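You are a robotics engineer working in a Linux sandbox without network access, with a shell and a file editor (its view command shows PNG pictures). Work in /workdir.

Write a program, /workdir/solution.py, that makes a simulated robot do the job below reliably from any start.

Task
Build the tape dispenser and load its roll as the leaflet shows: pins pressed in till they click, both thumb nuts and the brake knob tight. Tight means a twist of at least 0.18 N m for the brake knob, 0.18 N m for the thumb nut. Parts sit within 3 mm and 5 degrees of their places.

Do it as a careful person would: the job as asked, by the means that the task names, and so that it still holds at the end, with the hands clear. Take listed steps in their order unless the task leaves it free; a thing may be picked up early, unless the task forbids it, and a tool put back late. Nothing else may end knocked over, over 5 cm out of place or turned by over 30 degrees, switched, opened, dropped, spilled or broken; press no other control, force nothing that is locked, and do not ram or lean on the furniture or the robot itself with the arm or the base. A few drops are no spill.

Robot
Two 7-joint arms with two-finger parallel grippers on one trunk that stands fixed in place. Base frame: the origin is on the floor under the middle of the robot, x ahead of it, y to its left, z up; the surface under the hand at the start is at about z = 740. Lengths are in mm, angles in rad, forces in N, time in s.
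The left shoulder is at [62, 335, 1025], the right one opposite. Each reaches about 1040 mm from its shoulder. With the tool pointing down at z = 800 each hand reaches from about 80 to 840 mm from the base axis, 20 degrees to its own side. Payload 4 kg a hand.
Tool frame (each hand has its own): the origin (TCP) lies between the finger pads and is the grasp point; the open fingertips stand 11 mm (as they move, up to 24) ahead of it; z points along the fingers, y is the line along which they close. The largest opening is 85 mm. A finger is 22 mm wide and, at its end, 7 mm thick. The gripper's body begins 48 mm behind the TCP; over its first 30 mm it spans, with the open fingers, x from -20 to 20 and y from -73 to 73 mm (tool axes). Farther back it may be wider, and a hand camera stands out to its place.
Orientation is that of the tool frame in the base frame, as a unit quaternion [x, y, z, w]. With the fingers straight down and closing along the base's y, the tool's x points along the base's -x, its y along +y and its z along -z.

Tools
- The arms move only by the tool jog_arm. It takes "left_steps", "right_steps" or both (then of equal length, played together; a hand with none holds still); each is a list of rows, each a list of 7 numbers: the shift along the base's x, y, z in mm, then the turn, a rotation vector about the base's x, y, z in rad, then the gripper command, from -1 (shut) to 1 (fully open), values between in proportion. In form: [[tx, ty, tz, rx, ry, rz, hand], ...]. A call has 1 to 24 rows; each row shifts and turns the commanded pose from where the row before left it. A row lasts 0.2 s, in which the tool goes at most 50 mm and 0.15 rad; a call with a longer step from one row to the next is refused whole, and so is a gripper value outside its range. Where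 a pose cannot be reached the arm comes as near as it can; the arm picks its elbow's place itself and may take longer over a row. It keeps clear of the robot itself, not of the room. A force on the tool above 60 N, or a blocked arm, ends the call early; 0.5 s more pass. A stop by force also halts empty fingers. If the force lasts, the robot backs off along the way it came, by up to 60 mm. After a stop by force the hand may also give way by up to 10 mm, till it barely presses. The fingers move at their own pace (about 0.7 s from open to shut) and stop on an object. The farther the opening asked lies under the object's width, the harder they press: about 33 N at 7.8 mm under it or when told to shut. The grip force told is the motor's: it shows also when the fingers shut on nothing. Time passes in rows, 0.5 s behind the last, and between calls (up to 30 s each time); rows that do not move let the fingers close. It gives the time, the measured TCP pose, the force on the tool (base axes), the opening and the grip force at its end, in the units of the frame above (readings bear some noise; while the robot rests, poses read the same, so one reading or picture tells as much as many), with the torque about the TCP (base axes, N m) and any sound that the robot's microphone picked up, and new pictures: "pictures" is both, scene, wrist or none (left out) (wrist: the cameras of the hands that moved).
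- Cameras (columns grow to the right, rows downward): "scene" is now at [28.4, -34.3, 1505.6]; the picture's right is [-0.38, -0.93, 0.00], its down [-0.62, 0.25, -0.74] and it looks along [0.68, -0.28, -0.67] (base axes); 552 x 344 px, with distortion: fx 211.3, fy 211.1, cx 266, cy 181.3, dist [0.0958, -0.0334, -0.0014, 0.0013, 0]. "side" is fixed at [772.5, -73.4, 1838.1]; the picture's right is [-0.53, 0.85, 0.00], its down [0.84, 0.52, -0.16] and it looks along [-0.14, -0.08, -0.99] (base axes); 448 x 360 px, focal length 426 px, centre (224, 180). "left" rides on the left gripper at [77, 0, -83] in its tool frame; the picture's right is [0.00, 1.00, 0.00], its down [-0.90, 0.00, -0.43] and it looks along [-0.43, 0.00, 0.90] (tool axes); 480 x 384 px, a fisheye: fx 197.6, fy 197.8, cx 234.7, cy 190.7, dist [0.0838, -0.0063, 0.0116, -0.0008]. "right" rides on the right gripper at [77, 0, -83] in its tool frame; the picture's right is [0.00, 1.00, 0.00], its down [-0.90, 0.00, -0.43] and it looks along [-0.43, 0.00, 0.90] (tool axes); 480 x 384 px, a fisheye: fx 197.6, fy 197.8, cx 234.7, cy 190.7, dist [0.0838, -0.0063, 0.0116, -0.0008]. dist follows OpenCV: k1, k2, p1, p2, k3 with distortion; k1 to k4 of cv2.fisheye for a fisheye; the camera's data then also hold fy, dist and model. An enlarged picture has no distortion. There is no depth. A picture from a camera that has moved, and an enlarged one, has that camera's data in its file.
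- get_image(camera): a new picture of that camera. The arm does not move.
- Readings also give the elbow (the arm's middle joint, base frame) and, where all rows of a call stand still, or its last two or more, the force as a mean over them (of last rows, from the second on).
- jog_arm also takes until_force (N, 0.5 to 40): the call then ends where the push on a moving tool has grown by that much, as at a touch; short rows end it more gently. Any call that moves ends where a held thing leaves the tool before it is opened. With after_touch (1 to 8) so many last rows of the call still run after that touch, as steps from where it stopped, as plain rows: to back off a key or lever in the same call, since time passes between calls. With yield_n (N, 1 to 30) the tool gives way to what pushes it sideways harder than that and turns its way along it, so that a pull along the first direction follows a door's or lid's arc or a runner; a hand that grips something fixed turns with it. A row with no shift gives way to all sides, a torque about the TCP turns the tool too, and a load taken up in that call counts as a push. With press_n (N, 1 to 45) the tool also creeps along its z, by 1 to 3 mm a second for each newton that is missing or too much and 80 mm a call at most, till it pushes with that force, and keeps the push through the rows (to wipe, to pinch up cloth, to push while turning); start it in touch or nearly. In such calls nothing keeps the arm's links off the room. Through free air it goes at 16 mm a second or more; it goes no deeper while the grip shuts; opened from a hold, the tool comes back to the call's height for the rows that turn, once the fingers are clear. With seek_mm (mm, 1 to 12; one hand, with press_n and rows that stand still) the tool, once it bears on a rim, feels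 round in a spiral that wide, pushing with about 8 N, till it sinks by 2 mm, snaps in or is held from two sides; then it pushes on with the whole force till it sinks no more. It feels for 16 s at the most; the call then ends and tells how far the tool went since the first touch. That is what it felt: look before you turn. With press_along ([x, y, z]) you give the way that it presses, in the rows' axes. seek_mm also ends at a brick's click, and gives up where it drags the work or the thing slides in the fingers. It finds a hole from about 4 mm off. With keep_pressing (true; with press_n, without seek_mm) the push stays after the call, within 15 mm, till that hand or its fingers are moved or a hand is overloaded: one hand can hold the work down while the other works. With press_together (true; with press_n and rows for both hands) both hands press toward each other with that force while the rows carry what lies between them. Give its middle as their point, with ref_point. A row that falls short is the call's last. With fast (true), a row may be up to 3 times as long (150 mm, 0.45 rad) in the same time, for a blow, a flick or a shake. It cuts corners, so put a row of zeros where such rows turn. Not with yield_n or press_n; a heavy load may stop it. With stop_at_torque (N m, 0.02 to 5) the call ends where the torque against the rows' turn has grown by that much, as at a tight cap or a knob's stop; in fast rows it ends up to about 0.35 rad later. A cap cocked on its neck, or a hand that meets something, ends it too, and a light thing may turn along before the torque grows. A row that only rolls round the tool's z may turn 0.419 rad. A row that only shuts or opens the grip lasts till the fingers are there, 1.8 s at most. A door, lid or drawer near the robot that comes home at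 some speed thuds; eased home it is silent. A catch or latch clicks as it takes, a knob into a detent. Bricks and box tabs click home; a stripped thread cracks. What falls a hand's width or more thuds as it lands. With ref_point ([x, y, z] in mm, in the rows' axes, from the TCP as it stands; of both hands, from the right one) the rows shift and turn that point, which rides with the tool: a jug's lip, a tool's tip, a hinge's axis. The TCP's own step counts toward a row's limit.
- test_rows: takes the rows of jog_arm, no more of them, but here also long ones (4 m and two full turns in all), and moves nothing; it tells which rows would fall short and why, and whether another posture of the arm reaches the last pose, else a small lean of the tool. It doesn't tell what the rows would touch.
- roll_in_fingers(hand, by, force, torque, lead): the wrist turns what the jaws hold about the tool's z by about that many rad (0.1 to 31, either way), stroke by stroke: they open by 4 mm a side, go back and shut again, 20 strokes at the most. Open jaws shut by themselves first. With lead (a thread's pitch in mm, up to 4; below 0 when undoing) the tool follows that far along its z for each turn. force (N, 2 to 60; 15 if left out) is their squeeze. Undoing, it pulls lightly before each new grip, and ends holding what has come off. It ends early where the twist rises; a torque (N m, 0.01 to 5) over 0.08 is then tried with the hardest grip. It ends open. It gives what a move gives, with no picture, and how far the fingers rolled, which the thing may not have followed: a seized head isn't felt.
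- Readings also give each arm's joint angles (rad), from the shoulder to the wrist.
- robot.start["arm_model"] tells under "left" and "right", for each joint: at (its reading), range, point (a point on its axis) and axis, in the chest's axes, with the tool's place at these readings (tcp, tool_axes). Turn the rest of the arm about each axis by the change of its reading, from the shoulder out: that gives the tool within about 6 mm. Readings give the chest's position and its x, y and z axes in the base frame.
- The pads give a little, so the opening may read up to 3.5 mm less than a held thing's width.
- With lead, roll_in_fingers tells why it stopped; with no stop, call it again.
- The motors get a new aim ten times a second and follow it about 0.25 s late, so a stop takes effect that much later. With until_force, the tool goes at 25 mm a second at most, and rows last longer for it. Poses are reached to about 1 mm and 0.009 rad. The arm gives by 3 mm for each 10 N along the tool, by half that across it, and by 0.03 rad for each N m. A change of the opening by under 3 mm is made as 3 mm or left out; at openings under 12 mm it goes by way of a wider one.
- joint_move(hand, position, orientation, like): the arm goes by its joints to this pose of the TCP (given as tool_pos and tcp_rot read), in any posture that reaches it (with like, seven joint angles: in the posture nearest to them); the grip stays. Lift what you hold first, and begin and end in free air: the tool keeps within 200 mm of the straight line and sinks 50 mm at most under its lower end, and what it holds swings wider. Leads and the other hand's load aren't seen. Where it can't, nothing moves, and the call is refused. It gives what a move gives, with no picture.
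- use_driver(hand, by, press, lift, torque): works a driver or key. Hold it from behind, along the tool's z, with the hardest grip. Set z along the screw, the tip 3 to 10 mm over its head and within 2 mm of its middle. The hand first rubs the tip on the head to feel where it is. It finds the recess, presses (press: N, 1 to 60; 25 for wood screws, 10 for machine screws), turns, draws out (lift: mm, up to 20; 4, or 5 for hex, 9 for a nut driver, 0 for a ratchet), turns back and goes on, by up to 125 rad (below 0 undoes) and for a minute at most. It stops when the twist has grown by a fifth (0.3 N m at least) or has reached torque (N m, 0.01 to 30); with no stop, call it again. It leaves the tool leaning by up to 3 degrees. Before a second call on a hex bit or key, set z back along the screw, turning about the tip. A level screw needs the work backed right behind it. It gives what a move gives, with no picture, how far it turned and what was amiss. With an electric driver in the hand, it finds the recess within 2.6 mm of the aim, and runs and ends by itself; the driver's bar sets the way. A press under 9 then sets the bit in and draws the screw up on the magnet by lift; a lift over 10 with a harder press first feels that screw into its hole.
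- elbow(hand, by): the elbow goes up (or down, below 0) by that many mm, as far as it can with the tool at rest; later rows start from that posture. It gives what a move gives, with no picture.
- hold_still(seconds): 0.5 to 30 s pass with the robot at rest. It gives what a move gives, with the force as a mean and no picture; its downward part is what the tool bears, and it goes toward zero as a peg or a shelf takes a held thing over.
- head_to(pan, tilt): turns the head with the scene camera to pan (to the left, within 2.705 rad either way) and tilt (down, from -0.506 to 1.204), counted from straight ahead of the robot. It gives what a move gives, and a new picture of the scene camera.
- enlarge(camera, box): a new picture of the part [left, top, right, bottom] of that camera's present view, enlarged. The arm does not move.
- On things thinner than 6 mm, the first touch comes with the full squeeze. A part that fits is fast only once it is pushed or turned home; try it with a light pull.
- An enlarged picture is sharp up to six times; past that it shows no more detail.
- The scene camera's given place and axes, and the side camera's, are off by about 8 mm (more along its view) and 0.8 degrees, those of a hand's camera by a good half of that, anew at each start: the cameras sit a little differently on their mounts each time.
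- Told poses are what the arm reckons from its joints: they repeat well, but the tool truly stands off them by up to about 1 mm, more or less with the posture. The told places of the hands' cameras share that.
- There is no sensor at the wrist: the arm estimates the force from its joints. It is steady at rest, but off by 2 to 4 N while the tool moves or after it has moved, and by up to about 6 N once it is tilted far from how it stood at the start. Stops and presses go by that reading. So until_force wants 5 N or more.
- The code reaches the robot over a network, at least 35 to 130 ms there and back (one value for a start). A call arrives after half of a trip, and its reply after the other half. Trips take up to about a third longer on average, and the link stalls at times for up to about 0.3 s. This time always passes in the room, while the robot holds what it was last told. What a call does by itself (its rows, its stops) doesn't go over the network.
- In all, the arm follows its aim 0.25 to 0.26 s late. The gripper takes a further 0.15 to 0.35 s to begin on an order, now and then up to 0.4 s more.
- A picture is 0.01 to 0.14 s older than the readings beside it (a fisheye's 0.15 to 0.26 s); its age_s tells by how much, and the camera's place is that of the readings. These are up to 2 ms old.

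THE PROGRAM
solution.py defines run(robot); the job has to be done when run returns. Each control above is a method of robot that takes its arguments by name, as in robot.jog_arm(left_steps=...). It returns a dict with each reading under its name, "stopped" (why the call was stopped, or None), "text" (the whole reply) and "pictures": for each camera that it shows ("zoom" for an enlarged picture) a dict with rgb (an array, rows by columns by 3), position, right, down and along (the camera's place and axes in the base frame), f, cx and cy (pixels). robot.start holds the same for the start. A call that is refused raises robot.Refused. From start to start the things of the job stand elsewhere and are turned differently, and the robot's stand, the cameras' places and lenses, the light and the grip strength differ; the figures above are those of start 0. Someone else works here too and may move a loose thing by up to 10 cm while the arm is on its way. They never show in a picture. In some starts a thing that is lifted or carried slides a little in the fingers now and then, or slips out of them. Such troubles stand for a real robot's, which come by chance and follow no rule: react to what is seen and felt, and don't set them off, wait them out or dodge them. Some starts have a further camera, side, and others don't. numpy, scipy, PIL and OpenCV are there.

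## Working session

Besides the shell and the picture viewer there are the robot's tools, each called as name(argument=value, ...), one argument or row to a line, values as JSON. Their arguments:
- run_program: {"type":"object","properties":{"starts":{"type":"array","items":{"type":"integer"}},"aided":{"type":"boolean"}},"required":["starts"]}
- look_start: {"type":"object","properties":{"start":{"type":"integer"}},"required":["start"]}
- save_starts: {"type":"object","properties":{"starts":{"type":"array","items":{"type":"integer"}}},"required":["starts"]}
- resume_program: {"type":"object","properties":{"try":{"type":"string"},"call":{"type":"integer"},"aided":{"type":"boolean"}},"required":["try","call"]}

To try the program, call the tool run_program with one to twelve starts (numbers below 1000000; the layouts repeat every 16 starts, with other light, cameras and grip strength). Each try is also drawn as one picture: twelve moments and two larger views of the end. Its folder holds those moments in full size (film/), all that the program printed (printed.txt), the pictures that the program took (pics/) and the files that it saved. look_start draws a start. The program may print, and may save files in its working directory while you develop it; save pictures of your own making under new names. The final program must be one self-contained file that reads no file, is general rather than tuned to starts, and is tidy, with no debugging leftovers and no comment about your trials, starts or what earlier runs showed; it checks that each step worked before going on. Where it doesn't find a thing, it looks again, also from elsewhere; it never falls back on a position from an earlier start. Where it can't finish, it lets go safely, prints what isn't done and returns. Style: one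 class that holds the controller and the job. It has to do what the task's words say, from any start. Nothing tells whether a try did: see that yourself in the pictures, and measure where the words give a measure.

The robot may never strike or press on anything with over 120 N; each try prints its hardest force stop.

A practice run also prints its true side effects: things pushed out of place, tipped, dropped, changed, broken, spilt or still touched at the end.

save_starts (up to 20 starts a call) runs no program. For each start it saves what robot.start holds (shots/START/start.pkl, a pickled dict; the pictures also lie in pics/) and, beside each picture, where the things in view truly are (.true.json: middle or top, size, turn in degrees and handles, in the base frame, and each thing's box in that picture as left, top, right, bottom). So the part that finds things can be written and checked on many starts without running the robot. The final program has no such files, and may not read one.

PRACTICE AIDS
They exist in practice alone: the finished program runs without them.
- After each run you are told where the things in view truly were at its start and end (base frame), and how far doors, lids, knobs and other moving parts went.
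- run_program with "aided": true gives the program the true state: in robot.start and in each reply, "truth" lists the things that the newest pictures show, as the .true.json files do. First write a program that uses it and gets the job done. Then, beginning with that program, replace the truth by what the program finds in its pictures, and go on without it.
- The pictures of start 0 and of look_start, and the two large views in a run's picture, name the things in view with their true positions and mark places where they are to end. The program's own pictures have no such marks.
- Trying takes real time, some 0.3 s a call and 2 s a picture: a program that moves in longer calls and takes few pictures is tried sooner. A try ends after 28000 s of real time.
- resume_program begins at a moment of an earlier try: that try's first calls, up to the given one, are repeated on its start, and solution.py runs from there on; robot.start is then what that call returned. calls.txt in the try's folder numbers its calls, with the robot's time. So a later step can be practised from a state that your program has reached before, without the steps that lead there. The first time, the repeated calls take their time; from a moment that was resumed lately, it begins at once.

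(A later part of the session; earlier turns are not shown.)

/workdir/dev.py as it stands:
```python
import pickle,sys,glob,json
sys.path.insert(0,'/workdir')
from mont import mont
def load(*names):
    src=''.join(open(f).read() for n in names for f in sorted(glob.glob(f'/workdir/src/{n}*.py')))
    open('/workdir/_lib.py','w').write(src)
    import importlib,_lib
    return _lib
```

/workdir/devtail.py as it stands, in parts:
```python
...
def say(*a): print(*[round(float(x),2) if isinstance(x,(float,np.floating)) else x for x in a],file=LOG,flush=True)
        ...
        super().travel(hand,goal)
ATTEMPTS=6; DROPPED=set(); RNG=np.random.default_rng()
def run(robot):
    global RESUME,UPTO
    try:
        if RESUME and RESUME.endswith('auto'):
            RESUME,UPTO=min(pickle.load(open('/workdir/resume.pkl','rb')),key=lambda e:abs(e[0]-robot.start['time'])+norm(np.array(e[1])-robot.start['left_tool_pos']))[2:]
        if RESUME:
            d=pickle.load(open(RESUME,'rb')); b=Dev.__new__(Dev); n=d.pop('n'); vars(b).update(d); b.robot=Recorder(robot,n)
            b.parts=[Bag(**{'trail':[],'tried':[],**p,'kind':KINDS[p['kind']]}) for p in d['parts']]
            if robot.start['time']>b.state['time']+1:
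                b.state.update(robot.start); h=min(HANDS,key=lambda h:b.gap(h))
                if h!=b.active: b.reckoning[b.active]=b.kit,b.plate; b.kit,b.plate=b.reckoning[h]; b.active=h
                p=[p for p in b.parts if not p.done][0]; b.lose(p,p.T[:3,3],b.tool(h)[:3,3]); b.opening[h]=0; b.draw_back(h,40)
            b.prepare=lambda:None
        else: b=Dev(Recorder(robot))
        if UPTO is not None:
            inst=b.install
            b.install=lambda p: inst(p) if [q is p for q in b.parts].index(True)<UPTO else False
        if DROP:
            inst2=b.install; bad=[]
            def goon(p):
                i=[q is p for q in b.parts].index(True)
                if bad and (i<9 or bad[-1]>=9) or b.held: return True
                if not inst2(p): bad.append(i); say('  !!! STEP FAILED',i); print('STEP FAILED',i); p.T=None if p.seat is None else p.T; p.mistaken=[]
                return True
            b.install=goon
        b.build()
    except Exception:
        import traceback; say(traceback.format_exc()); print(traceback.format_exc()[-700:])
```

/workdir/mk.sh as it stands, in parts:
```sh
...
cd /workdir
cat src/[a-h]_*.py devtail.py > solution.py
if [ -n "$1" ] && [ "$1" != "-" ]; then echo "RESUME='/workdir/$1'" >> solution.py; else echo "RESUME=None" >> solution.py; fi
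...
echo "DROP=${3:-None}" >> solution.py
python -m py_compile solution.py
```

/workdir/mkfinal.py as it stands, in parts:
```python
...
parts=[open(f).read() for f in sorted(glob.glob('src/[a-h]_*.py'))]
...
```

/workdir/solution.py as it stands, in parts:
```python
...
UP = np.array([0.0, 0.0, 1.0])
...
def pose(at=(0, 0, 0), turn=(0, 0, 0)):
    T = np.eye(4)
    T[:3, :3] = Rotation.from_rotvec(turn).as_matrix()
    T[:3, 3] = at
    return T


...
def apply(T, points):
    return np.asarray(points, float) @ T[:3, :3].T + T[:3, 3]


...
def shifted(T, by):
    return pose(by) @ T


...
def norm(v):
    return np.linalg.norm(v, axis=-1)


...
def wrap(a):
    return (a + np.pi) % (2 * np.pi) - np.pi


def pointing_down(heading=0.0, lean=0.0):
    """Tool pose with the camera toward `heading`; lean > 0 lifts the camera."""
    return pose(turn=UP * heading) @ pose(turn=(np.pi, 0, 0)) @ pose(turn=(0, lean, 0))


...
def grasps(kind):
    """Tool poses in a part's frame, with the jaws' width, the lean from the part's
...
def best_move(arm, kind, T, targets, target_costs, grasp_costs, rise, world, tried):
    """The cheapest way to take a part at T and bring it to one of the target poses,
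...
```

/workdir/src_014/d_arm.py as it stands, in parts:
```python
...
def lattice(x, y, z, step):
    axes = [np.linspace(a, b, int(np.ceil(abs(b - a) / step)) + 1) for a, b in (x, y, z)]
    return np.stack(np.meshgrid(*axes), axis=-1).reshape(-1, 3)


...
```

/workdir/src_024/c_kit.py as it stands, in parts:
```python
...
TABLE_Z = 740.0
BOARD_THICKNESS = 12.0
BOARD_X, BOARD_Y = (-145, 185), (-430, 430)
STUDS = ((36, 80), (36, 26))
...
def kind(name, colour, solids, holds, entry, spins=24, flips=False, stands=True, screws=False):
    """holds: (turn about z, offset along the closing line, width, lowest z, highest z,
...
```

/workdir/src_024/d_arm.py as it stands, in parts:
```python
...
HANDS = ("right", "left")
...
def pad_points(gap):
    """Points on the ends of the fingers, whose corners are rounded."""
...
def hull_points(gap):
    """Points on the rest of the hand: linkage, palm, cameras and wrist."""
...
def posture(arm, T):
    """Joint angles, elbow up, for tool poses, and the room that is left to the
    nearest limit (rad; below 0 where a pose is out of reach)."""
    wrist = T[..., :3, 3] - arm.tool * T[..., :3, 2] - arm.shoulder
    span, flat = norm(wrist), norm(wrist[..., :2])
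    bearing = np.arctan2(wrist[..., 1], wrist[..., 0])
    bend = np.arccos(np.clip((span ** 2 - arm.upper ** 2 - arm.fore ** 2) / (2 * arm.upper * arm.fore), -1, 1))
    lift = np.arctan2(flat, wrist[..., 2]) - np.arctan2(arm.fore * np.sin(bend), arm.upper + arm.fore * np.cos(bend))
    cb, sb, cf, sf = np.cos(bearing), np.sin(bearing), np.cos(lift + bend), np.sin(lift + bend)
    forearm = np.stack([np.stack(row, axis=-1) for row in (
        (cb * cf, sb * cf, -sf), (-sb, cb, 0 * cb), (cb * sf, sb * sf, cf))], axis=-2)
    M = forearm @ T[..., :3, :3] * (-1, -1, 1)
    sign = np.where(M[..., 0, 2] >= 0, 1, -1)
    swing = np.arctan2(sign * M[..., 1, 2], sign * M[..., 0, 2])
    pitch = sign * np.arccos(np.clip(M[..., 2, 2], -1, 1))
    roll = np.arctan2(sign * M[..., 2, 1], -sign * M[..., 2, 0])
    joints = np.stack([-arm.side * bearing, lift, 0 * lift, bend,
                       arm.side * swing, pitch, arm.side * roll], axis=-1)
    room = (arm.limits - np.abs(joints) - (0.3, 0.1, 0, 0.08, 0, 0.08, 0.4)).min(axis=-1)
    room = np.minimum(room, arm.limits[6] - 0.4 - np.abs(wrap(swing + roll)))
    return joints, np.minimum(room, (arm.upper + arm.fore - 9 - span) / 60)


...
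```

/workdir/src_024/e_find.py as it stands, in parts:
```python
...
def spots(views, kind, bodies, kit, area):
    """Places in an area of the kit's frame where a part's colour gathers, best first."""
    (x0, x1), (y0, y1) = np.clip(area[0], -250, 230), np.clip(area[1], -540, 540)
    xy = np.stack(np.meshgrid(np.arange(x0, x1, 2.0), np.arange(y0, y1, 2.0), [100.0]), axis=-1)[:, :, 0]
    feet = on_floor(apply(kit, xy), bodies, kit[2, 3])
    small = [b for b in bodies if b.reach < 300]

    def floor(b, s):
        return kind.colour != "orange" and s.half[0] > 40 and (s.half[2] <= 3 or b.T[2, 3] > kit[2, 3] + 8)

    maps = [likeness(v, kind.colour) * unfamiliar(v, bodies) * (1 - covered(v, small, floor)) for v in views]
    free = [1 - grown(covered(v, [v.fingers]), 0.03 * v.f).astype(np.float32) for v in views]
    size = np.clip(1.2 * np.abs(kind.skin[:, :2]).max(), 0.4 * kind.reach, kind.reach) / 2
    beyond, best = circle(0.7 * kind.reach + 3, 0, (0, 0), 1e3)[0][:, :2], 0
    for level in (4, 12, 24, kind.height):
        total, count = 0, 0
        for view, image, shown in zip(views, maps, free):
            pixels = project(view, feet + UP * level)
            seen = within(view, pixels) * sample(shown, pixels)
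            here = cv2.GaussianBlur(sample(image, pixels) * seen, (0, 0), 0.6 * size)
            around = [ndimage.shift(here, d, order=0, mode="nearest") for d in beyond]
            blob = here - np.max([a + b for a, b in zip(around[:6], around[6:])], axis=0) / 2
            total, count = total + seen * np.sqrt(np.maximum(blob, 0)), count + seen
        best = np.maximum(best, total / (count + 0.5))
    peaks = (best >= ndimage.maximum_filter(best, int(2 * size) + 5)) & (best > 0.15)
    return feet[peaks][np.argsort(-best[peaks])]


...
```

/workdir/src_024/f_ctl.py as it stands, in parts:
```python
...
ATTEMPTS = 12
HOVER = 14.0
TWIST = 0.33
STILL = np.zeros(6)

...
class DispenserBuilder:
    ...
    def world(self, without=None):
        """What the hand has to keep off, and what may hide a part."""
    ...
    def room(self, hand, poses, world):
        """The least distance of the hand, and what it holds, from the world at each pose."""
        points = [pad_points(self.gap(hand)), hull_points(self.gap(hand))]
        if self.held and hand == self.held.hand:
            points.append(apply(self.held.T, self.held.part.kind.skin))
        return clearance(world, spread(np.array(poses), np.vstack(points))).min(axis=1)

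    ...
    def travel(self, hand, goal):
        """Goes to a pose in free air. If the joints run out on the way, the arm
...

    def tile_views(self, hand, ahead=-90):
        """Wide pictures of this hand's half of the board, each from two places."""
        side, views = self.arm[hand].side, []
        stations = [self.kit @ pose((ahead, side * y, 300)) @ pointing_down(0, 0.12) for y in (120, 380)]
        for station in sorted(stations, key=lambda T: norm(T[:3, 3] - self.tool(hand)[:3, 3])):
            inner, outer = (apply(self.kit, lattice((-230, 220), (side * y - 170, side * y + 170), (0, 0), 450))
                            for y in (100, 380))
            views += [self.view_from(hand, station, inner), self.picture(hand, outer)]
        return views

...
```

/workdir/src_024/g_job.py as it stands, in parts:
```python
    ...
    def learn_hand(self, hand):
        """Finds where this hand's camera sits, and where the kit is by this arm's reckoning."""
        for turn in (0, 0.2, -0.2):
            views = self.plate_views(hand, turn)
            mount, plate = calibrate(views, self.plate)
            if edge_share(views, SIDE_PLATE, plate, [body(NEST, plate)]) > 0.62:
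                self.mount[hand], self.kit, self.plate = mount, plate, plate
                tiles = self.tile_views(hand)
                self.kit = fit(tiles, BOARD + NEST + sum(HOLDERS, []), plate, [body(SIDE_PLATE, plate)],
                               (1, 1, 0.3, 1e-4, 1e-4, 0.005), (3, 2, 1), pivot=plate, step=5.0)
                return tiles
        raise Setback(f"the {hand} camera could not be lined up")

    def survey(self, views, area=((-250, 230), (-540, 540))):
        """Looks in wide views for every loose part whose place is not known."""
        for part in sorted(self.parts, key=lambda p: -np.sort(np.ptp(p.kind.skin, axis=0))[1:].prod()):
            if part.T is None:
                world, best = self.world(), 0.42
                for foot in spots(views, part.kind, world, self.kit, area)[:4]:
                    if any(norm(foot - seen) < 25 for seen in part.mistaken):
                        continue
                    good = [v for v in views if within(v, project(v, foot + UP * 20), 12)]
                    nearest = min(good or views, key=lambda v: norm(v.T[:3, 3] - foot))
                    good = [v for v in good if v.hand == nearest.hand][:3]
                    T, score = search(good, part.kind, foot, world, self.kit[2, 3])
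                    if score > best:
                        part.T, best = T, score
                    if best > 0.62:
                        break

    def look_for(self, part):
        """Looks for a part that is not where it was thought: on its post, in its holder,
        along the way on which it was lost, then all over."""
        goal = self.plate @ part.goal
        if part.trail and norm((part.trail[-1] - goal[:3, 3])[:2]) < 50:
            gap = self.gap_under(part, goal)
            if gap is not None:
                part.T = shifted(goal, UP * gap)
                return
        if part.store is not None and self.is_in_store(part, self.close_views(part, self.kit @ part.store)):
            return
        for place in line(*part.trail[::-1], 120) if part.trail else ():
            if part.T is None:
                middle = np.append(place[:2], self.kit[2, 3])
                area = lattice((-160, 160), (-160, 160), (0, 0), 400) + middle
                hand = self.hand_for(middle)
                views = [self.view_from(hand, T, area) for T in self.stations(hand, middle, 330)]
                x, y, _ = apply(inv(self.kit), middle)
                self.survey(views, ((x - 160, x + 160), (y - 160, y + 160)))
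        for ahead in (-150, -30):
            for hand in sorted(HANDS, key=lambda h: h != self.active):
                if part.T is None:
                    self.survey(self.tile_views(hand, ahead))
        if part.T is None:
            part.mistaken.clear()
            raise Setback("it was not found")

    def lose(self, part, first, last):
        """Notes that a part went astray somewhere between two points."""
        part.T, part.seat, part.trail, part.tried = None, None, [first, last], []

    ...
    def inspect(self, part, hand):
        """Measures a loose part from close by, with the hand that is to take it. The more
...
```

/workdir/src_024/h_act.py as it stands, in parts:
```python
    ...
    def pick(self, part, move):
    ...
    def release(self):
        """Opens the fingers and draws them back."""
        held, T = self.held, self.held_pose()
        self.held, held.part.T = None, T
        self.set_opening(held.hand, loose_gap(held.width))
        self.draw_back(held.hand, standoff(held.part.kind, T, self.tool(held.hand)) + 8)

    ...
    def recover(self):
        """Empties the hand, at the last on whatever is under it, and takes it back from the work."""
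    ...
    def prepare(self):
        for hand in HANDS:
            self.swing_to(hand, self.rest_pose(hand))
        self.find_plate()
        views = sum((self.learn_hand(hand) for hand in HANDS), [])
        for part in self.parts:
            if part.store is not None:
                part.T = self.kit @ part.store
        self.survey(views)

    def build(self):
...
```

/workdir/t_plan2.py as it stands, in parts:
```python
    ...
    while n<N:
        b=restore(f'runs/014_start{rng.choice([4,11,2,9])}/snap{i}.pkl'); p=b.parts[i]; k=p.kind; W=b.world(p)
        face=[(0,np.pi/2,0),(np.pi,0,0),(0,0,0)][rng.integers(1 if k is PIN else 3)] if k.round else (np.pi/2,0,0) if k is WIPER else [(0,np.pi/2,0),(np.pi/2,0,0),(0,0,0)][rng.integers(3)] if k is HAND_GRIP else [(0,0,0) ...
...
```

```bash
cd /workdir && sed -i "s#f'runs/014_start{rng.choice(\[4,11,2,9\])}/snap{i}.pkl'#'runs/'+rng.choice(['014_start11','014_start4','015_start18','015_start24','015_start30','015_start31'])+f'/snap{i}.pkl'#" t_plan2.py && (OMP_NUM_THREADS=1 timeout 560 python t_plan2.py 1 12 0 3 7 9 > p1.txt 2>&1 & OMP_NUM_THREADS=1 timeout 560 python t_plan2.py 1 12 13 12 11 2 5 > p2.txt 2>&1; wait); cat p1.txt p2.txt
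```

```text
axle pin [-117.  574.   -8.] 90.0 L5.5(45,45)
axle pin [ -19. -526.   -8.] 90.0 R5.1(67,23)
axle pin [-317.  329.   -8.] 90.0 L5.5(45,45)
axle pin [-361. -110.   -8.] 90.0 L5.2(52,37)
axle pin [ -66. -518.   -8.] 90.0 R5.5(45,45)
axle pin [ 30. 493.  -8.] 90.0 L6.0(38,52)
axle pin [-365.  141.   -8.] 90.0 L5.5(45,45)
axle pin [-188. -525.   -8.] 90.0 R5.5(45,45)
axle pin [-249.  402.   -8.] 90.0 L5.5(45,45)
axle pin [-205.   11.   -8.] 90.0 L5.5(45,45)
axle pin [-210.  209.   -8.] 90.0 L5.9(38,52)
axle pin [-213. -352.   -8.] 90.0 R5.9(38,52)
== axle pin 0 / 12 2.7 s
pressure roller [ 154. -493.   10.] 0.0 R0.4(15,15)
pressure roller [139. 494.  10.] 0.0 L0.1(8,8)
pressure roller [187. 518.  10.] 180.0 L0.1(8,7)
pressure roller [-385.  198.   10.] 0.0 L0.3(7,7)
pressure roller [ 74. 489.  10.] 0.0 L0.0
pressure roller [-147.  480.    2.] 90.0 L2.1(67,22)
pressure roller [-351. -118.   10.] 0.0 L0.0
pressure roller [-367.  152.   10.] 180.0 R0.0
pressure roller [-295.  419.    2.] 90.0 R1.9(67,23)
pressure roller [-270. -346.    2.] 90.0 R5.2(61,30)
pressure roller [-374. -276.    2.] 90.0 L1.9(67,22)
pressure roller [-307.  -90.    2.] 90.0 L1.9(68,22)
== pressure roller 0 / 12 0.2 s
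thumb nut [-205.  258.   -5.] 180.0 L3.3(45,45)>L3.2(22,68)>L0.2
thumb nut [-366. -338.   -0.] 90.0 L2.5(37,53)>L0.2
thumb nut [-263.  538.   -0.] 90.0 L2.5(38,52)>L0.2
thumb nut [ 51. 570.  -0.] 90.0 L2.5(37,52)>R0.8
thumb nut [-283. -327.   -5.] 180.0 L3.3(60,30)>L2.5(37,53)>L0.2
thumb nut [-61. 523.  -5.] 180.0 L3.4(60,30)>L2.5(37,52)>L0.5
thumb nut [-325.  396.   -0.] 90.0 L2.2(37,52)>L0.2
thumb nut [-304. -306.   -5.] 0.0 L0.5
thumb nut [  61. -543.   -5.] 180.0 R3.4(45,45)>L2.3(30,60)>L0.2
thumb nut [-183. -341.   -0.] 90.0 R2.0(38,52)>R0.5
thumb nut [-249. -136.   -5.] 0.0 L0.2
thumb nut [-281.  538.   -5.] 180.0 L3.3(45,45)>L3.2(22,68)>L0.2
== thumb nut 0 / 12 9.9 s
brake washer [-344.  462.  -10.] 0.0 R3.9
brake washer [ -73. -533.  -10.] 0.0 R3.9
brake washer [-223. -540.  -10.] 0.0 R3.8
brake washer [-362. -316.  -10.] 0.0 R5.1(23,23)
brake washer [  54. -563.  -10.] 0.0 R3.9
brake washer [-218. -284.  -10.] 0.0 R3.9
brake washer [-220.   33.  -10.] 0.0 L4.0
brake washer [-242.   80.  -10.] 0.0 R3.9
brake washer [-278. -406.  -10.] 0.0 R3.9
brake washer [-380. -371.  -10.] 0.0 L4.7(7,8)
brake washer [-179.  518.  -10.] 0.0 R5.0(22,22)
brake washer [177. 474. -10.] 0.0 L4.7(15,15)
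== brake washer 0 / 12 6.2 s
brake knob [-117.  497.   -3.] 180.0 L2.1(45,45)>R1.9(30,60)>R0.2
brake knob [-269. -539.    4.] 90.0 R1.9(45,45)>R0.2
brake knob [-217. -224.   -3.] 0.0 R0.2
brake knob [-345. -271.   -3.] 0.0 R1.4(23,23)>R0.2
brake knob [-174.  526.    4.] 90.0 L2.5(37,52)>R0.2
brake knob [-355.  536.    4.] 90.0 R2.4(60,30)>R0.2
brake knob [-219.  129.    4.] 90.0 R2.0(30,60)>R0.2
brake knob [-289. -499.   -3.] 180.0 R2.7(45,45)>R3.3(27,68)>R0.2
brake knob [-333.  387.   -3.] 0.0 R1.1(7,8)>R0.2
brake knob [-115.  558.   -3.] 0.0 L0.3
brake knob [-213. -352.   -3.] 0.0 R0.2
brake knob [ 154. -493.   -3.] 0.0 R1.3(15,15)>R0.2
== brake knob 0 / 12 3.2 s
brake collar [139. 494.  -6.] 0.0 L1.4(7,7)
brake collar [187. 518.  -6.] 180.0 L1.4(7,8)
brake collar [-385.  198.   -6.] 0.0 R1.1
brake collar [ 74. 489.  -6.] 0.0 L1.1
brake collar [-147.  480.   -1.] 90.0 L4.2(67,23)
brake collar [-351. -118.   -6.] 0.0 L1.4(7,8)
brake collar [-367.  152.   -6.] 180.0 R1.1
brake collar [-295.  419.   -1.] 90.0 R4.0(67,23)
brake collar [-270. -346.   -1.] 90.0 R3.4(23,68)>R1.1
brake collar [-374. -276.   -1.] 90.0 L4.2(68,23)
brake collar [-307.  -90.   -1.] 90.0 L4.3(68,22)
brake collar [-205.  258.   -6.] 180.0 R1.1
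== brake collar 0 / 12 4.5 s
tape roll [-366. -338.   38.] 90.0 R2.3(60,30)
tape roll [-263.  538.   38.] 90.0 L2.3(60,30)
tape roll [ 51. 570.  38.] 90.0 L2.8(60,30)
tape roll [-283. -327.   12.] 180.0 R0.4(8,8)
tape roll [-61. 523.  12.] 180.0 L0.2
tape roll [-325.  396.   38.] 90.0 R2.1(67,22)
tape roll [-304. -306.   12.] 0.0 R0.3
tape roll [  61. -543.   12.] 180.0 R0.2
tape roll [-183. -341.   38.] 90.0 R2.6(60,30)
tape roll [-249. -136.   12.] 0.0 R0.2
tape roll [-281.  538.   12.] 180.0 L0.4
tape roll [-344.  462.   12.] 0.0 R0.2
== tape roll 0 / 12 0.4 s
guide roller [ -73. -533.   -2.] 90.0 R3.1(67,23)
guide roller [-223. -540.   10.] 0.0 R0.1
guide roller [-362. -316.   10.] 180.0 L0.8(22,22)
guide roller [  54. -563.   -2.] 90.0 R3.5(60,30)
guide roller [-218. -284.   10.] 180.0 L0.5(15,15)
guide roller [-220.   33.   10.] 0.0 L0.1
guide roller [-242.   80.   -2.] 90.0 L3.7(60,30)
guide roller [-278. -406.   10.] 0.0 R0.1
guide roller [-380. -371.   -2.] 90.0 L2.5(67,22)
guide roller [-179.  518.   10.] 180.0 L0.1
guide roller [177. 474.  10.] 0.0 L0.3(8,8)
guide roller [-333. -269.   -2.] 90.0 L2.5(67,23)
== guide roller 0 / 12 0.2 s
tape wiper [-227.  172.  -10.] 90.0 L6.5(37,52)
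tape wiper [-239. -392.  -10.] 90.0 L5.7(52,38)
tape wiper [-372. -323.  -10.] 90.0 L5.1(68,22)
tape wiper [ -53. -463.  -10.] 90.0 FAIL
tape wiper [-178.  289.  -10.] 90.0 L6.0(45,45)
tape wiper [-305. -183.  -10.] 90.0 L5.1(68,22)
tape wiper [-186.  139.  -10.] 90.0 L6.6(37,53)
tape wiper [-287. -465.  -10.] 90.0 L5.4(68,23)
tape wiper [-212.  327.  -10.] 90.0 R5.0(67,23)
tape wiper [-238. -383.  -10.] 90.0 L5.5(52,38)
tape wiper [  69. -574.  -10.] 90.0 FAIL
tape wiper [-353. -254.  -10.] 90.0 L5.1(67,23)
== tape wiper 2 / 12 1.7 s
```

```bash
cd /workdir && python - <<'E'
import re
def sub(f,a,b):
    s=open('src/'+f).read(); assert s.count(a)==1,(f,a,s.count(a)); open('src/'+f,'w').write(s.replace(a,b))
sub('c_kit.py',"BOARD_THICKNESS = 12.0\n","TABLE_X, TABLE_Y = (-400, 300), (-600, 600)  # as far as the arms can work on it\nBOARD_THICKNESS = 12.0\n")
sub('e_find.py',"np.clip(area[0], -250, 230), np.clip(area[1], -540, 540)","np.clip(area[0], *TABLE_X), np.clip(area[1], *TABLE_Y)")
sub('f_ctl.py','''    def tile_views(self, hand, ahead=-90):
        """Wide pictures of this hand's half of the board, each from two places."""''','''    def tile_views(self, hand, depth):
        """Wide pictures of this hand's half of a strip of the table, each from two places."""''')
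sub('f_ctl.py',"self.kit @ pose((ahead, side * y, 300))","self.kit @ pose((depth[0] + 140, side * y, 300))")
sub('f_ctl.py',"lattice((-230, 220), (side","lattice(depth, (side")
sub('f_ctl.py',"HOVER = 14.0\n","HOVER = 14.0\nBOARD_STRIP, STRIPS = (-230, 220), ((-260, 190), (-420, 30), (-150, 300))\n")
sub('g_job.py',"tiles = self.tile_views(hand)","tiles = self.tile_views(hand, BOARD_STRIP)")
sub('g_job.py',"def survey(self, views, area=((-250, 230), (-540, 540))):","def survey(self, views, area):")
sub('g_job.py','''        for ahead in (-150, -30):
            for hand in sorted(HANDS, key=lambda h: h != self.active):
                if part.T is None:
                    self.survey(self.tile_views(hand, ahead))''','''        for depth in STRIPS:
            for hand in sorted(HANDS, key=lambda h: h != self.active):
                if part.T is None:
                    self.survey(self.tile_views(hand, depth), (depth, TABLE_Y))''')
sub('h_act.py',"        self.survey(views)\n","        self.survey(views, (BOARD_STRIP, TABLE_Y))\n")
sub('d_arm.py','''    room = np.minimum(room, arm.limits[6] - 0.4 - np.abs(wrap(swing + roll)))
    return joints, np.minimum(room, (arm.upper + arm.fore - 9 - span) / 60)''','''    stretch, before_trunk = arm.upper + arm.fore - 9 - span, wrist[..., 0] - 100
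    return joints, np.min([room, arm.limits[6] - 0.4 - np.abs(wrap(swing + roll)),
                           stretch / 60, before_trunk / 150], axis=0)''')
s=open('devtail.py').read()
s=s.replace("ATTEMPTS=6;","""    def scatter(s):
        spots_=[]
        for i in SCATTER:
            p=s.parts[i]
            try:
                if p.T is None: s.look_for(p)
                m=None
                for h in sorted(HANDS,key=lambda h:norm(s.arm[h].shoulder-p.T[:3,3])):
                    s.inspect(p,h); g=grasps(p.kind)
                    m=best_move(s.arm[h],p.kind,p.T,p.T[None],np.zeros(1),2*g.leans**2,60,s.world(p),[]); m.hand=h
                    if np.isfinite(m.cost): break
                s.pick(p,m); sd=s.arm[h].side
                for _ in range(3000):
                    xy=np.array((RNG.uniform(-350,-200),sd*RNG.uniform(-150,520),0) if RNG.random()<.75 else (RNG.uniform(-170,150),sd*RNG.uniform(480,550),0))
                    if any(norm(xy-q)<115 for q in spots_) or xy[1]>440 and xy[0]<-280: continue
                    at=apply(s.kit,xy); bearing=np.arctan2(*(at-s.arm[h].shoulder)[1::-1])
                    T=pose(at)@pointing_down(bearing+RNG.uniform(-1,1),RNG.choice([0,RNG.uniform(0,1.1)]))
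                    T=shifted(T,at-apply(T@s.held.T,p.kind.mid))
                    low=np.vstack([apply(T@s.held.T,p.kind.skin),apply(T,pad_points(60)),apply(T,hull_points(60))])[:,2].min()
                    T=shifted(T,UP*(s.kit[2,3]-12+6-low))
                    if posture(s.arm[h],T)[1]>.15 and posture(s.arm[h],shifted(T,UP*100))[1]>.1 and s.room(h,[T],s.world())[0]>4: break
                spots_.append(xy); s.travel(h,T); say('  ! SCATTER',i,p.kind.name,xy,s.robot.n)
                s.release(); s.lose(p,at,at); p.trail=[]
            except Setback as why: say('  !! scatter',i,why); s.recover()
        say('== scattered',s.robot.n)
ATTEMPTS=8;""")
s=s.replace("        if UPTO is not None:","""        if SCATTER and not RESUME:
            prep=b.prepare; b.prepare=lambda:(prep(),b.scatter())
            inst3=b.install
            def goon3(p):
                if not b.held and not inst3(p): i=[q is p for q in b.parts].index(True); say('  !!! STEP FAILED',i); print('STEP FAILED',i); return i>8
                return True
            b.install=goon3
        if UPTO is not None:""")
open('devtail.py','w').write(s)
s=open('mk.sh').read().replace('python -m py','echo "SCATTER=${4:-None}" >> solution.py\npython -m py'); open('mk.sh','w').write(s)
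E
./mk.sh - None None "[1,2,3,4,5,6,7,8,9,10,11,12,13]" && tail -5 solution.py
```

```text
        import traceback; say(traceback.format_exc()); print(traceback.format_exc()[-700:])
RESUME=None
UPTO=None
DROP=None
SCATTER=[1,2,3,4,5,6,7,8,9,10,11,12,13]
```

run_program(
  starts=[103,98,110,104],
  aided=true,
)

```text
start 103: the program ran to its end; ended at 977 s after 469 calls; force stops 0; side effects: none; picture: runs/025_start103/film.png
truly, at the start (base frame, mm): brake washer middle [730.0, -245.0, 762.0], turned -90.0 degrees; roll hub middle [571.0, -243.0, 774.0], turned 109.0 degrees; new tape roll middle [501.0, -383.0, 776.0], turned 81.0 degrees; brake collar middle [466.0, -173.0, 758.0], turned -46.0 degrees; pressure roller middle [717.0, -50.0, 774.0], turned -131.0 degrees; guide roller middle [495.0, 183.0, 774.0], turned 101.0 degrees; tape wiper middle [510.0, 285.0, 777.0], turned -90.0 degrees; hand grip middle [445.0, 68.0, 776.0], turned 158.0 degrees; cheek plate middle [648.0, 307.0, 762.0], turned 119.0 degrees; brake knob middle [662.0, -265.0, 761.0], turned 103.0 degrees; axle pin middle [510.0, 155.0, 785.0], turned -90.0 degrees; thumb nut middle [439.0, -269.0, 752.0], turned -73.0 degrees; axle pin middle [510.0, 215.0, 785.0], turned -90.0 degrees; thumb nut middle [682.0, -431.0, 759.0], turned 138.0 degrees; side plate middle [600.0, -45.0, 790.0], turned -90.0 degrees; tape dispenser kit board middle [620.0, -45.0, 756.0], turned -90.0 degrees
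truly, at the end (base frame, mm): brake washer middle [664.0, -594.0, 742.0], turned -113.0 degrees; roll hub middle [303.0, -541.0, 762.0], turned 70.0 degrees; new tape roll middle [374.0, -396.0, 764.0], turned 129.0 degrees; brake collar middle [256.0, -88.0, 746.0], turned -53.0 degrees; pressure roller middle [344.0, 21.0, 762.0], turned -115.0 degrees; guide roller middle [305.0, 153.0, 762.0], turned 92.0 degrees; tape wiper middle [350.0, -196.0, 765.0], turned -144.0 degrees; hand grip middle [580.0, 451.0, 752.0], turned -121.0 degrees; cheek plate middle [692.0, 411.0, 759.0], turned -168.0 degrees; brake knob middle [394.0, -84.0, 749.0], turned 100.0 degrees; axle pin middle [563.0, -15.0, 787.0], turned -105.0 degrees; thumb nut middle [473.0, 153.0, 759.0], turned 112.0 degrees; axle pin middle [478.0, 477.0, 773.0], turned -40.0 degrees; thumb nut middle [506.0, -558.0, 747.0], turned 92.0 degrees
The axle pin: the fingers did not get it.
The axle pin: the fingers did not get it.
The axle pin: it has moved.
The axle pin: it is not where it was seen.
The axle pin: the fingers did not get it.
The axle pin: it is not where it was seen.
The axle pin: it is not where it was seen.
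The axle pin: it is not where it was seen.
STEP FAILED 1
Not done: axle pin, guide roller, pressure roller, hand grip, tape wiper, cheek plate, thumb nut, thumb nut, brake washer, roll hub, tape roll, brake collar, brake knob.

start 98: the program ran to its end; ended at 2647 s after 989 calls; force stops 0; side effects: none; picture: runs/025_start98/film.png
truly, at the start (base frame, mm): brake washer middle [730.0, -145.0, 762.0], turned -90.0 degrees; roll hub middle [504.0, -137.0, 774.0], turned -109.0 degrees; new tape roll middle [558.0, -318.0, 776.0], turned -134.0 degrees; brake collar middle [735.0, -358.0, 758.0], turned 84.0 degrees; pressure roller middle [689.0, 86.0, 774.0], turned -107.0 degrees; guide roller middle [514.0, 157.0, 774.0], turned 62.0 degrees; tape wiper middle [510.0, 385.0, 777.0], turned -90.0 degrees; hand grip middle [759.0, 401.0, 778.0], turned -19.0 degrees; cheek plate middle [602.0, 407.0, 762.0], turned 75.0 degrees; brake knob middle [732.0, -18.0, 761.0], turned 75.0 degrees; axle pin middle [510.0, 255.0, 785.0], turned -90.0 degrees; thumb nut middle [662.0, -272.0, 759.0], turned -34.0 degrees; axle pin middle [510.0, 315.0, 785.0], turned -90.0 degrees; thumb nut middle [770.0, -269.0, 759.0], turned -56.0 degrees; side plate middle [600.0, 55.0, 790.0], turned -90.0 degrees; tape dispenser kit board middle [620.0, 55.0, 756.0], turned -90.0 degrees
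truly, at the end (base frame, mm): brake washer middle [601.0, 3.0, 760.0], turned -76.0 degrees; roll hub middle [600.0, 3.0, 784.0], turned -66.0 degrees; new tape roll middle [600.0, 3.0, 789.0], turned -88.0 degrees; brake collar middle [601.0, 3.0, 812.0], turned 72.0 degrees; pressure roller middle [563.0, 133.0, 786.0], turned 178.0 degrees; guide roller middle [562.0, 85.0, 786.0], turned 53.0 degrees; tape wiper middle [599.0, 154.0, 783.0], turned -90.0 degrees; hand grip middle [637.0, 107.0, 784.0], turned -90.0 degrees; cheek plate middle [599.0, 113.0, 820.0], turned -91.0 degrees; brake knob middle [600.0, 3.0, 827.0], turned 92.0 degrees; axle pin middle [563.0, 85.0, 787.0], turned -106.0 degrees; thumb nut middle [637.0, 135.0, 822.0], turned 3.0 degrees; axle pin middle [563.0, 133.0, 787.0], turned 59.0 degrees; thumb nut middle [636.0, 81.0, 822.0], turned 39.0 degrees
The axle pin: the fingers did not get it.
The axle pin: it has moved.
The axle pin: it left the fingers.
The thumb nut: it is not where it was seen.
The brake washer: the fingers did not get it.
The brake washer: the fingers did not get it.
The brake washer: the fingers did not get it.
The dispenser is built and loaded.

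start 110: the program ran to its end; ended at 1597 s after 821 calls; force stops 0; side effects: none; picture: runs/025_start110/film.png
truly, at the start (base frame, mm): brake washer middle [730.0, -295.0, 762.0], turned -90.0 degrees; roll hub middle [464.0, -124.0, 774.0], turned -106.0 degrees; new tape roll middle [626.0, -544.0, 773.0], turned -25.0 degrees; brake collar middle [756.0, -493.0, 758.0], turned 116.0 degrees; pressure roller middle [666.0, 49.0, 774.0], turned 28.0 degrees; guide roller middle [482.0, 309.0, 774.0], turned 147.0 degrees; tape wiper middle [510.0, 235.0, 777.0], turned -90.0 degrees; hand grip middle [650.0, 309.0, 778.0], turned 44.0 degrees; cheek plate middle [711.0, 177.0, 762.0], turned 169.0 degrees; brake knob middle [697.0, -23.0, 761.0], turned 33.0 degrees; axle pin middle [510.0, 105.0, 785.0], turned -90.0 degrees; thumb nut middle [566.0, -445.0, 759.0], turned -174.0 degrees; axle pin middle [510.0, 165.0, 785.0], turned -90.0 degrees; thumb nut middle [628.0, -355.0, 759.0], turned 59.0 degrees; side plate middle [600.0, -95.0, 790.0], turned -90.0 degrees; tape dispenser kit board middle [620.0, -95.0, 756.0], turned -90.0 degrees
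truly, at the end (base frame, mm): brake washer middle [496.0, -579.0, 742.0], turned -80.0 degrees; roll hub middle [366.0, -318.0, 762.0], turned -127.0 degrees; new tape roll middle [255.0, -569.0, 764.0], turned 67.0 degrees; brake collar middle [608.0, 113.0, 758.0], turned 163.0 degrees; pressure roller middle [375.0, 206.0, 762.0], turned -3.0 degrees; guide roller middle [371.0, -22.0, 750.0], turned 14.0 degrees; tape wiper middle [652.0, 405.0, 752.0], turned -119.0 degrees; hand grip middle [317.0, -178.0, 766.0], turned -10.0 degrees; cheek plate middle [255.0, -77.0, 750.0], turned 144.0 degrees; brake knob middle [745.0, -15.0, 761.0], turned 163.0 degrees; axle pin middle [562.0, -65.0, 787.0], turned -105.0 degrees; thumb nut middle [385.0, -514.0, 747.0], turned -141.0 degrees; axle pin middle [478.0, 400.0, 773.0], turned -106.0 degrees; thumb nut middle [709.0, -611.0, 747.0], turned 91.0 degrees
The axle pin: it was not found.
The axle pin: it is not where it was seen.
The axle pin: it was not found.
The axle pin: it was not found.
The axle pin: it is not where it was seen.
The axle pin: it was not found.
The axle pin: it is not where it was seen.
The axle pin: the fingers did not get it.
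STEP FAILED 1
Not done: axle pin, guide roller, pressure roller, hand grip, tape wiper, cheek plate, thumb nut, thumb nut, brake washer, roll hub, tape roll, brake collar, brake knob.

start 104: the program ran to its end; ended at 987 s after 492 calls; force stops 0; side effects: none; picture: runs/025_start104/film.png
truly, at the start (base frame, mm): brake washer middle [730.0, -345.0, 762.0], turned -90.0 degrees; roll hub middle [457.0, -210.0, 774.0], turned -85.0 degrees; new tape roll middle [436.0, -361.0, 773.0], turned 8.0 degrees; brake collar middle [554.0, -374.0, 758.0], turned -54.0 degrees; pressure roller middle [602.0, 76.0, 774.0], turned -84.0 degrees; guide roller middle [506.0, 273.0, 774.0], turned -128.0 degrees; tape wiper middle [510.0, 185.0, 777.0], turned -90.0 degrees; hand grip middle [708.0, 243.0, 778.0], turned -124.0 degrees; cheek plate middle [705.0, 85.0, 762.0], turned -90.0 degrees; brake knob middle [750.0, -251.0, 761.0], turned 151.0 degrees; axle pin middle [510.0, 55.0, 785.0], turned -90.0 degrees; thumb nut middle [711.0, -574.0, 759.0], turned 46.0 degrees; axle pin middle [510.0, 115.0, 785.0], turned -90.0 degrees; thumb nut middle [622.0, -451.0, 759.0], turned 13.0 degrees; side plate middle [600.0, -145.0, 790.0], turned -90.0 degrees; tape dispenser kit board middle [620.0, -145.0, 756.0], turned -90.0 degrees
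truly, at the end (base frame, mm): brake washer middle [709.0, -668.0, 742.0], turned -104.0 degrees; roll hub middle [441.0, -209.0, 771.0], turned -95.0 degrees; new tape roll middle [437.0, -359.0, 773.0], turned 7.0 degrees; brake collar middle [385.0, -425.0, 746.0], turned -106.0 degrees; pressure roller middle [461.0, 377.0, 762.0], turned -39.0 degrees; guide roller middle [662.0, 388.0, 750.0], turned -39.0 degrees; tape wiper middle [331.0, -252.0, 742.0], turned -172.0 degrees; hand grip middle [366.0, -28.0, 766.0], turned 159.0 degrees; cheek plate middle [299.0, 96.0, 750.0], turned -4.0 degrees; brake knob middle [376.0, -164.0, 749.0], turned -167.0 degrees; axle pin middle [563.0, -115.0, 787.0], turned -105.0 degrees; thumb nut middle [459.0, -660.0, 747.0], turned -11.0 degrees; axle pin middle [375.0, 213.0, 773.0], turned -93.0 degrees; thumb nut middle [339.0, -622.0, 747.0], turned -72.0 degrees; tape strip middle [688.0, 710.0, 837.0], its own corners [[667.0, 697.0, 864.0], [688.0, 685.0, 864.0], [709.0, 722.0, 809.0], [688.0, 734.0, 809.0]], 73% lying open
The axle pin: it is not where it was seen.
The axle pin: the fingers did not get it.
The axle pin: it is not where it was seen.
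The axle pin: it is not where it was seen.
The axle pin: the fingers did not get it.
The axle pin: the fingers did not get it.
The axle pin: the fingers did not get it.
The axle pin: the fingers did not get it.
STEP FAILED 1
Not done: axle pin, guide roller, pressure roller, hand grip, tape wiper, cheek plate, thumb nut, thumb nut, brake washer, roll hub, tape roll, brake collar, brake knob.
```

```bash
cd /workdir && for s in 103 104 110; do echo "#### $s"; grep -n "== scattered" runs/025_start$s/notes.txt; sed -n '/== step 1 /,$p' runs/025_start$s/notes.txt | grep -v glide | cut -c1-200 | head -50; done
```

```text
#### 103
108:== scattered 298
== step 1 axle pin call 331 t=583.5 cpu=104 mem=285
stored axle pin [ 0.81 -0.19  0.    0.    0.01 -0.  ] 0.16
inspected axle pin [ 0.07  1.61 -1.1 ] 0.58 90.0
  move left False 3.65 82.5 [-23.74   0.    56.66] 7.5
  hover [ 0.13 -0.1   0.11 -0.    0.    0.  ] 0.61
  shut 0.0 8 [ 0.1  -0.   -0.48  0.    0.    0.  ]
  !! the fingers did not get it 361
inspected axle pin [-5.31  0.34  0.98] 0.55 90.13
  move left True 7.56 60.0 [-23.2    0.    58.27] 30.13
  hover [ 0.04 -0.91  0.1  -0.    0.    0.  ] 0.63
  shut 0.0 8 [-0.25  0.   -1.23 -0.    0.    0.  ]
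  !! the fingers did not get it 377
inspected axle pin [ 0.98 -0.13 -0.25] 0.6 90.0
  move left True 8.71 60.0 [-23.2    0.    58.27] 30.0
  hover [ 0.11  0.44 -0.01  0.    0.    0.  ] 0.41
  !! it has moved 387
inspected axle pin [0.02 0.1  0.76] 0.59 90.0
  !! it is not where it was seen 394
stored axle pin [ 0.62  0.01 -0.    0.    0.01 -0.  ] 0.15
inspected axle pin [-0.81  0.28  1.73] 0.56 90.0
  move left False 2.6 82.5 [-23.74   0.    56.66] 7.5
  hover [ 0.09 -0.45  0.09 -0.    0.   -0.  ] 0.64
  shut 0.0 8 [ 0.01  0.    0.17  0.   -0.   -0.  ]
  !! the fingers did not get it 422
inspected axle pin [-65.99   0.14  -0.64] 0.54 90.0
  !! it is not where it was seen 429
stored axle pin [ 0.89 -0.21 -0.01  0.    0.01 -0.  ] 0.16
inspected axle pin [1.63 0.25 0.28] 0.49 90.18
  !! it is not where it was seen 448
stored axle pin [ 0.9  -0.32 -0.    0.    0.   -0.  ] 0.17
inspected axle pin [  2.63 -16.38  -0.56] 0.45 90.86
  !! it is not where it was seen 467
  !!! STEP FAILED 1
#### 104
107:== scattered 285
== step 1 axle pin call 318 t=545.9 cpu=96 mem=277
stored axle pin [ 0.14 -0.23 -0.01  0.    0.    0.  ] 0.2
inspected axle pin [12.72  4.02 -3.58] 0.51 0.0
  !! it is not where it was seen 339
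  [344] jog_arm t=623.5 left hand out of reach, approached as far as the arm can: row 19 (row 19: joint 6, 7 at its end (1 is at the shoulder); short by 1.0 mm and 0.14 rad)
  [345] jog_arm t=624.5 left hand out of reach, approached as far as the arm can: row 2 (row 2: joint 6, 7 at its end (1 is at the shoulder); short by 23.0 mm and 0.0 rad)
stored axle pin [ 0.11 -0.48 -0.    0.   -0.01 -0.  ] 0.2
inspected axle pin [ 3.09  1.59 -2.15] 0.55 90.0
  move left True 8.53 60.0 [23.2   0.   58.27] 30.0
  hover [-0.18  0.52 -0.15 -0.    0.   -0.  ] 0.81
  shut 0.0 8 [ 0.11 -0.   -1.91  0.   -0.   -0.  ]
  !! the fingers did not get it 388
inspected axle pin [10.63 -0.73  0.47] 0.52 90.0
  !! it is not where it was seen 395
stored axle pin [ 0.34 -0.63 -0.   -0.   -0.01  0.  ] 0.21
inspected axle pin [10.11 -0.89  2.39] 0.52 90.0
  !! it is not where it was seen 414
stored axle pin [ 0.32 -0.21 -0.01 -0.   -0.   -0.  ] 0.2
inspected axle pin [ 0.48 -1.32  1.92] 0.63 90.0
  move left True 5.24 37.5 [19.9   0.   68.86] 52.5
  hover [ 0.04 -0.05 -0.01 -0.    0.    0.  ] 0.57
  shut 0.0 8 [ 0.72  0.   -0.35  0.   -0.   -0.  ]
  !! the fingers did not get it 442
inspected axle pin [ 0.47  0.89 -0.17] 0.61 90.0
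  move left True 6.35 37.5 [19.9   0.   68.86] 52.5
  hover [-0.04  0.9   0.01  0.    0.    0.01] 0.77
  shut 0.0 8 [ 0.97 -0.   -0.61  0.   -0.   -0.  ]
  !! the fingers did not get it 458
inspected axle pin [ 0.57 -0.28 -0.36] 0.63 90.0
  move left True 7.57 37.5 [19.9   0.   68.86] 52.5
  hover [ 0.37 -0.51  0.04 -0.    0.    0.  ] 0.63
  shut 0.0 8 [ 1.37 -0.   -0.13  0.   -0.    0.  ]
  !! the fingers did not get it 474
inspected axle pin [-0.38  0.01  0.32] 0.64 90.0
  move left True 8.37 37.5 [19.9   0.   68.86] 52.5
  hover [ 0.03 -0.26  0.06  0.   -0.    0.  ] 0.68
  shut 0.0 8 [ 0.57 -0.   -0.99 -0.   -0.    0.  ]
  !! the fingers did not get it 490
  !!! STEP FAILED 1
#### 110
115:== scattered 304
== step 1 axle pin call 337 t=573.6 cpu=105 mem=276
stored axle pin [ 0.44 -0.56 -0.01  0.    0.   -0.  ] 0.19
  !! it was not found 395
stored axle pin [ 0.56 -0.04  0.   -0.   -0.   -0.  ] 0.21
inspected axle pin [-5.82  5.68  1.47] 0.46 18.13
  !! it is not where it was seen 460
stored axle pin [ 0.33 -0.37  0.    0.    0.01 -0.  ] 0.19
  !! it was not found 526
stored axle pin [ 0.41 -0.41  0.    0.    0.    0.  ] 0.2
  !! it was not found 591
stored axle pin [ 0.43 -0.23 -0.02  0.    0.    0.  ] 0.2
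  [600] jog_arm t=1141.1 right hand out of reach, approached as far as the arm can: row 6 (row 6: joint 1 at its end (1 is at the shoulder); short by 24.0 mm and 0.087 rad)
inspected axle pin [-2.68  3.63  7.29] 0.18 46.53
  !! it is not where it was seen 631
stored axle pin [ 0.44 -0.13 -0.   -0.   -0.   -0.  ] 0.2
  !! it was not found 695
stored axle pin [ 0.52 -0.21 -0.02 -0.    0.   -0.  ] 0.21
inspected axle pin [  3.33 -28.14  -0.23] 0.38 40.93
  !! it is not where it was seen 749
stored axle pin [ 0.49 -0.35  0.    0.   -0.   -0.  ] 0.2
inspected axle pin [0.09 0.93 0.86] 0.69 90.0
  move left True 5.34 37.5 [19.9   0.   68.86] 52.5
  hover [ 0.19  0.39  0.06 -0.   -0.   -0.  ] 0.72
  shut 0.0 8 [ 0.73 -0.   -0.26 -0.    0.    0.  ]
  !! the fingers did not get it 819
  !!! STEP FAILED 1
```

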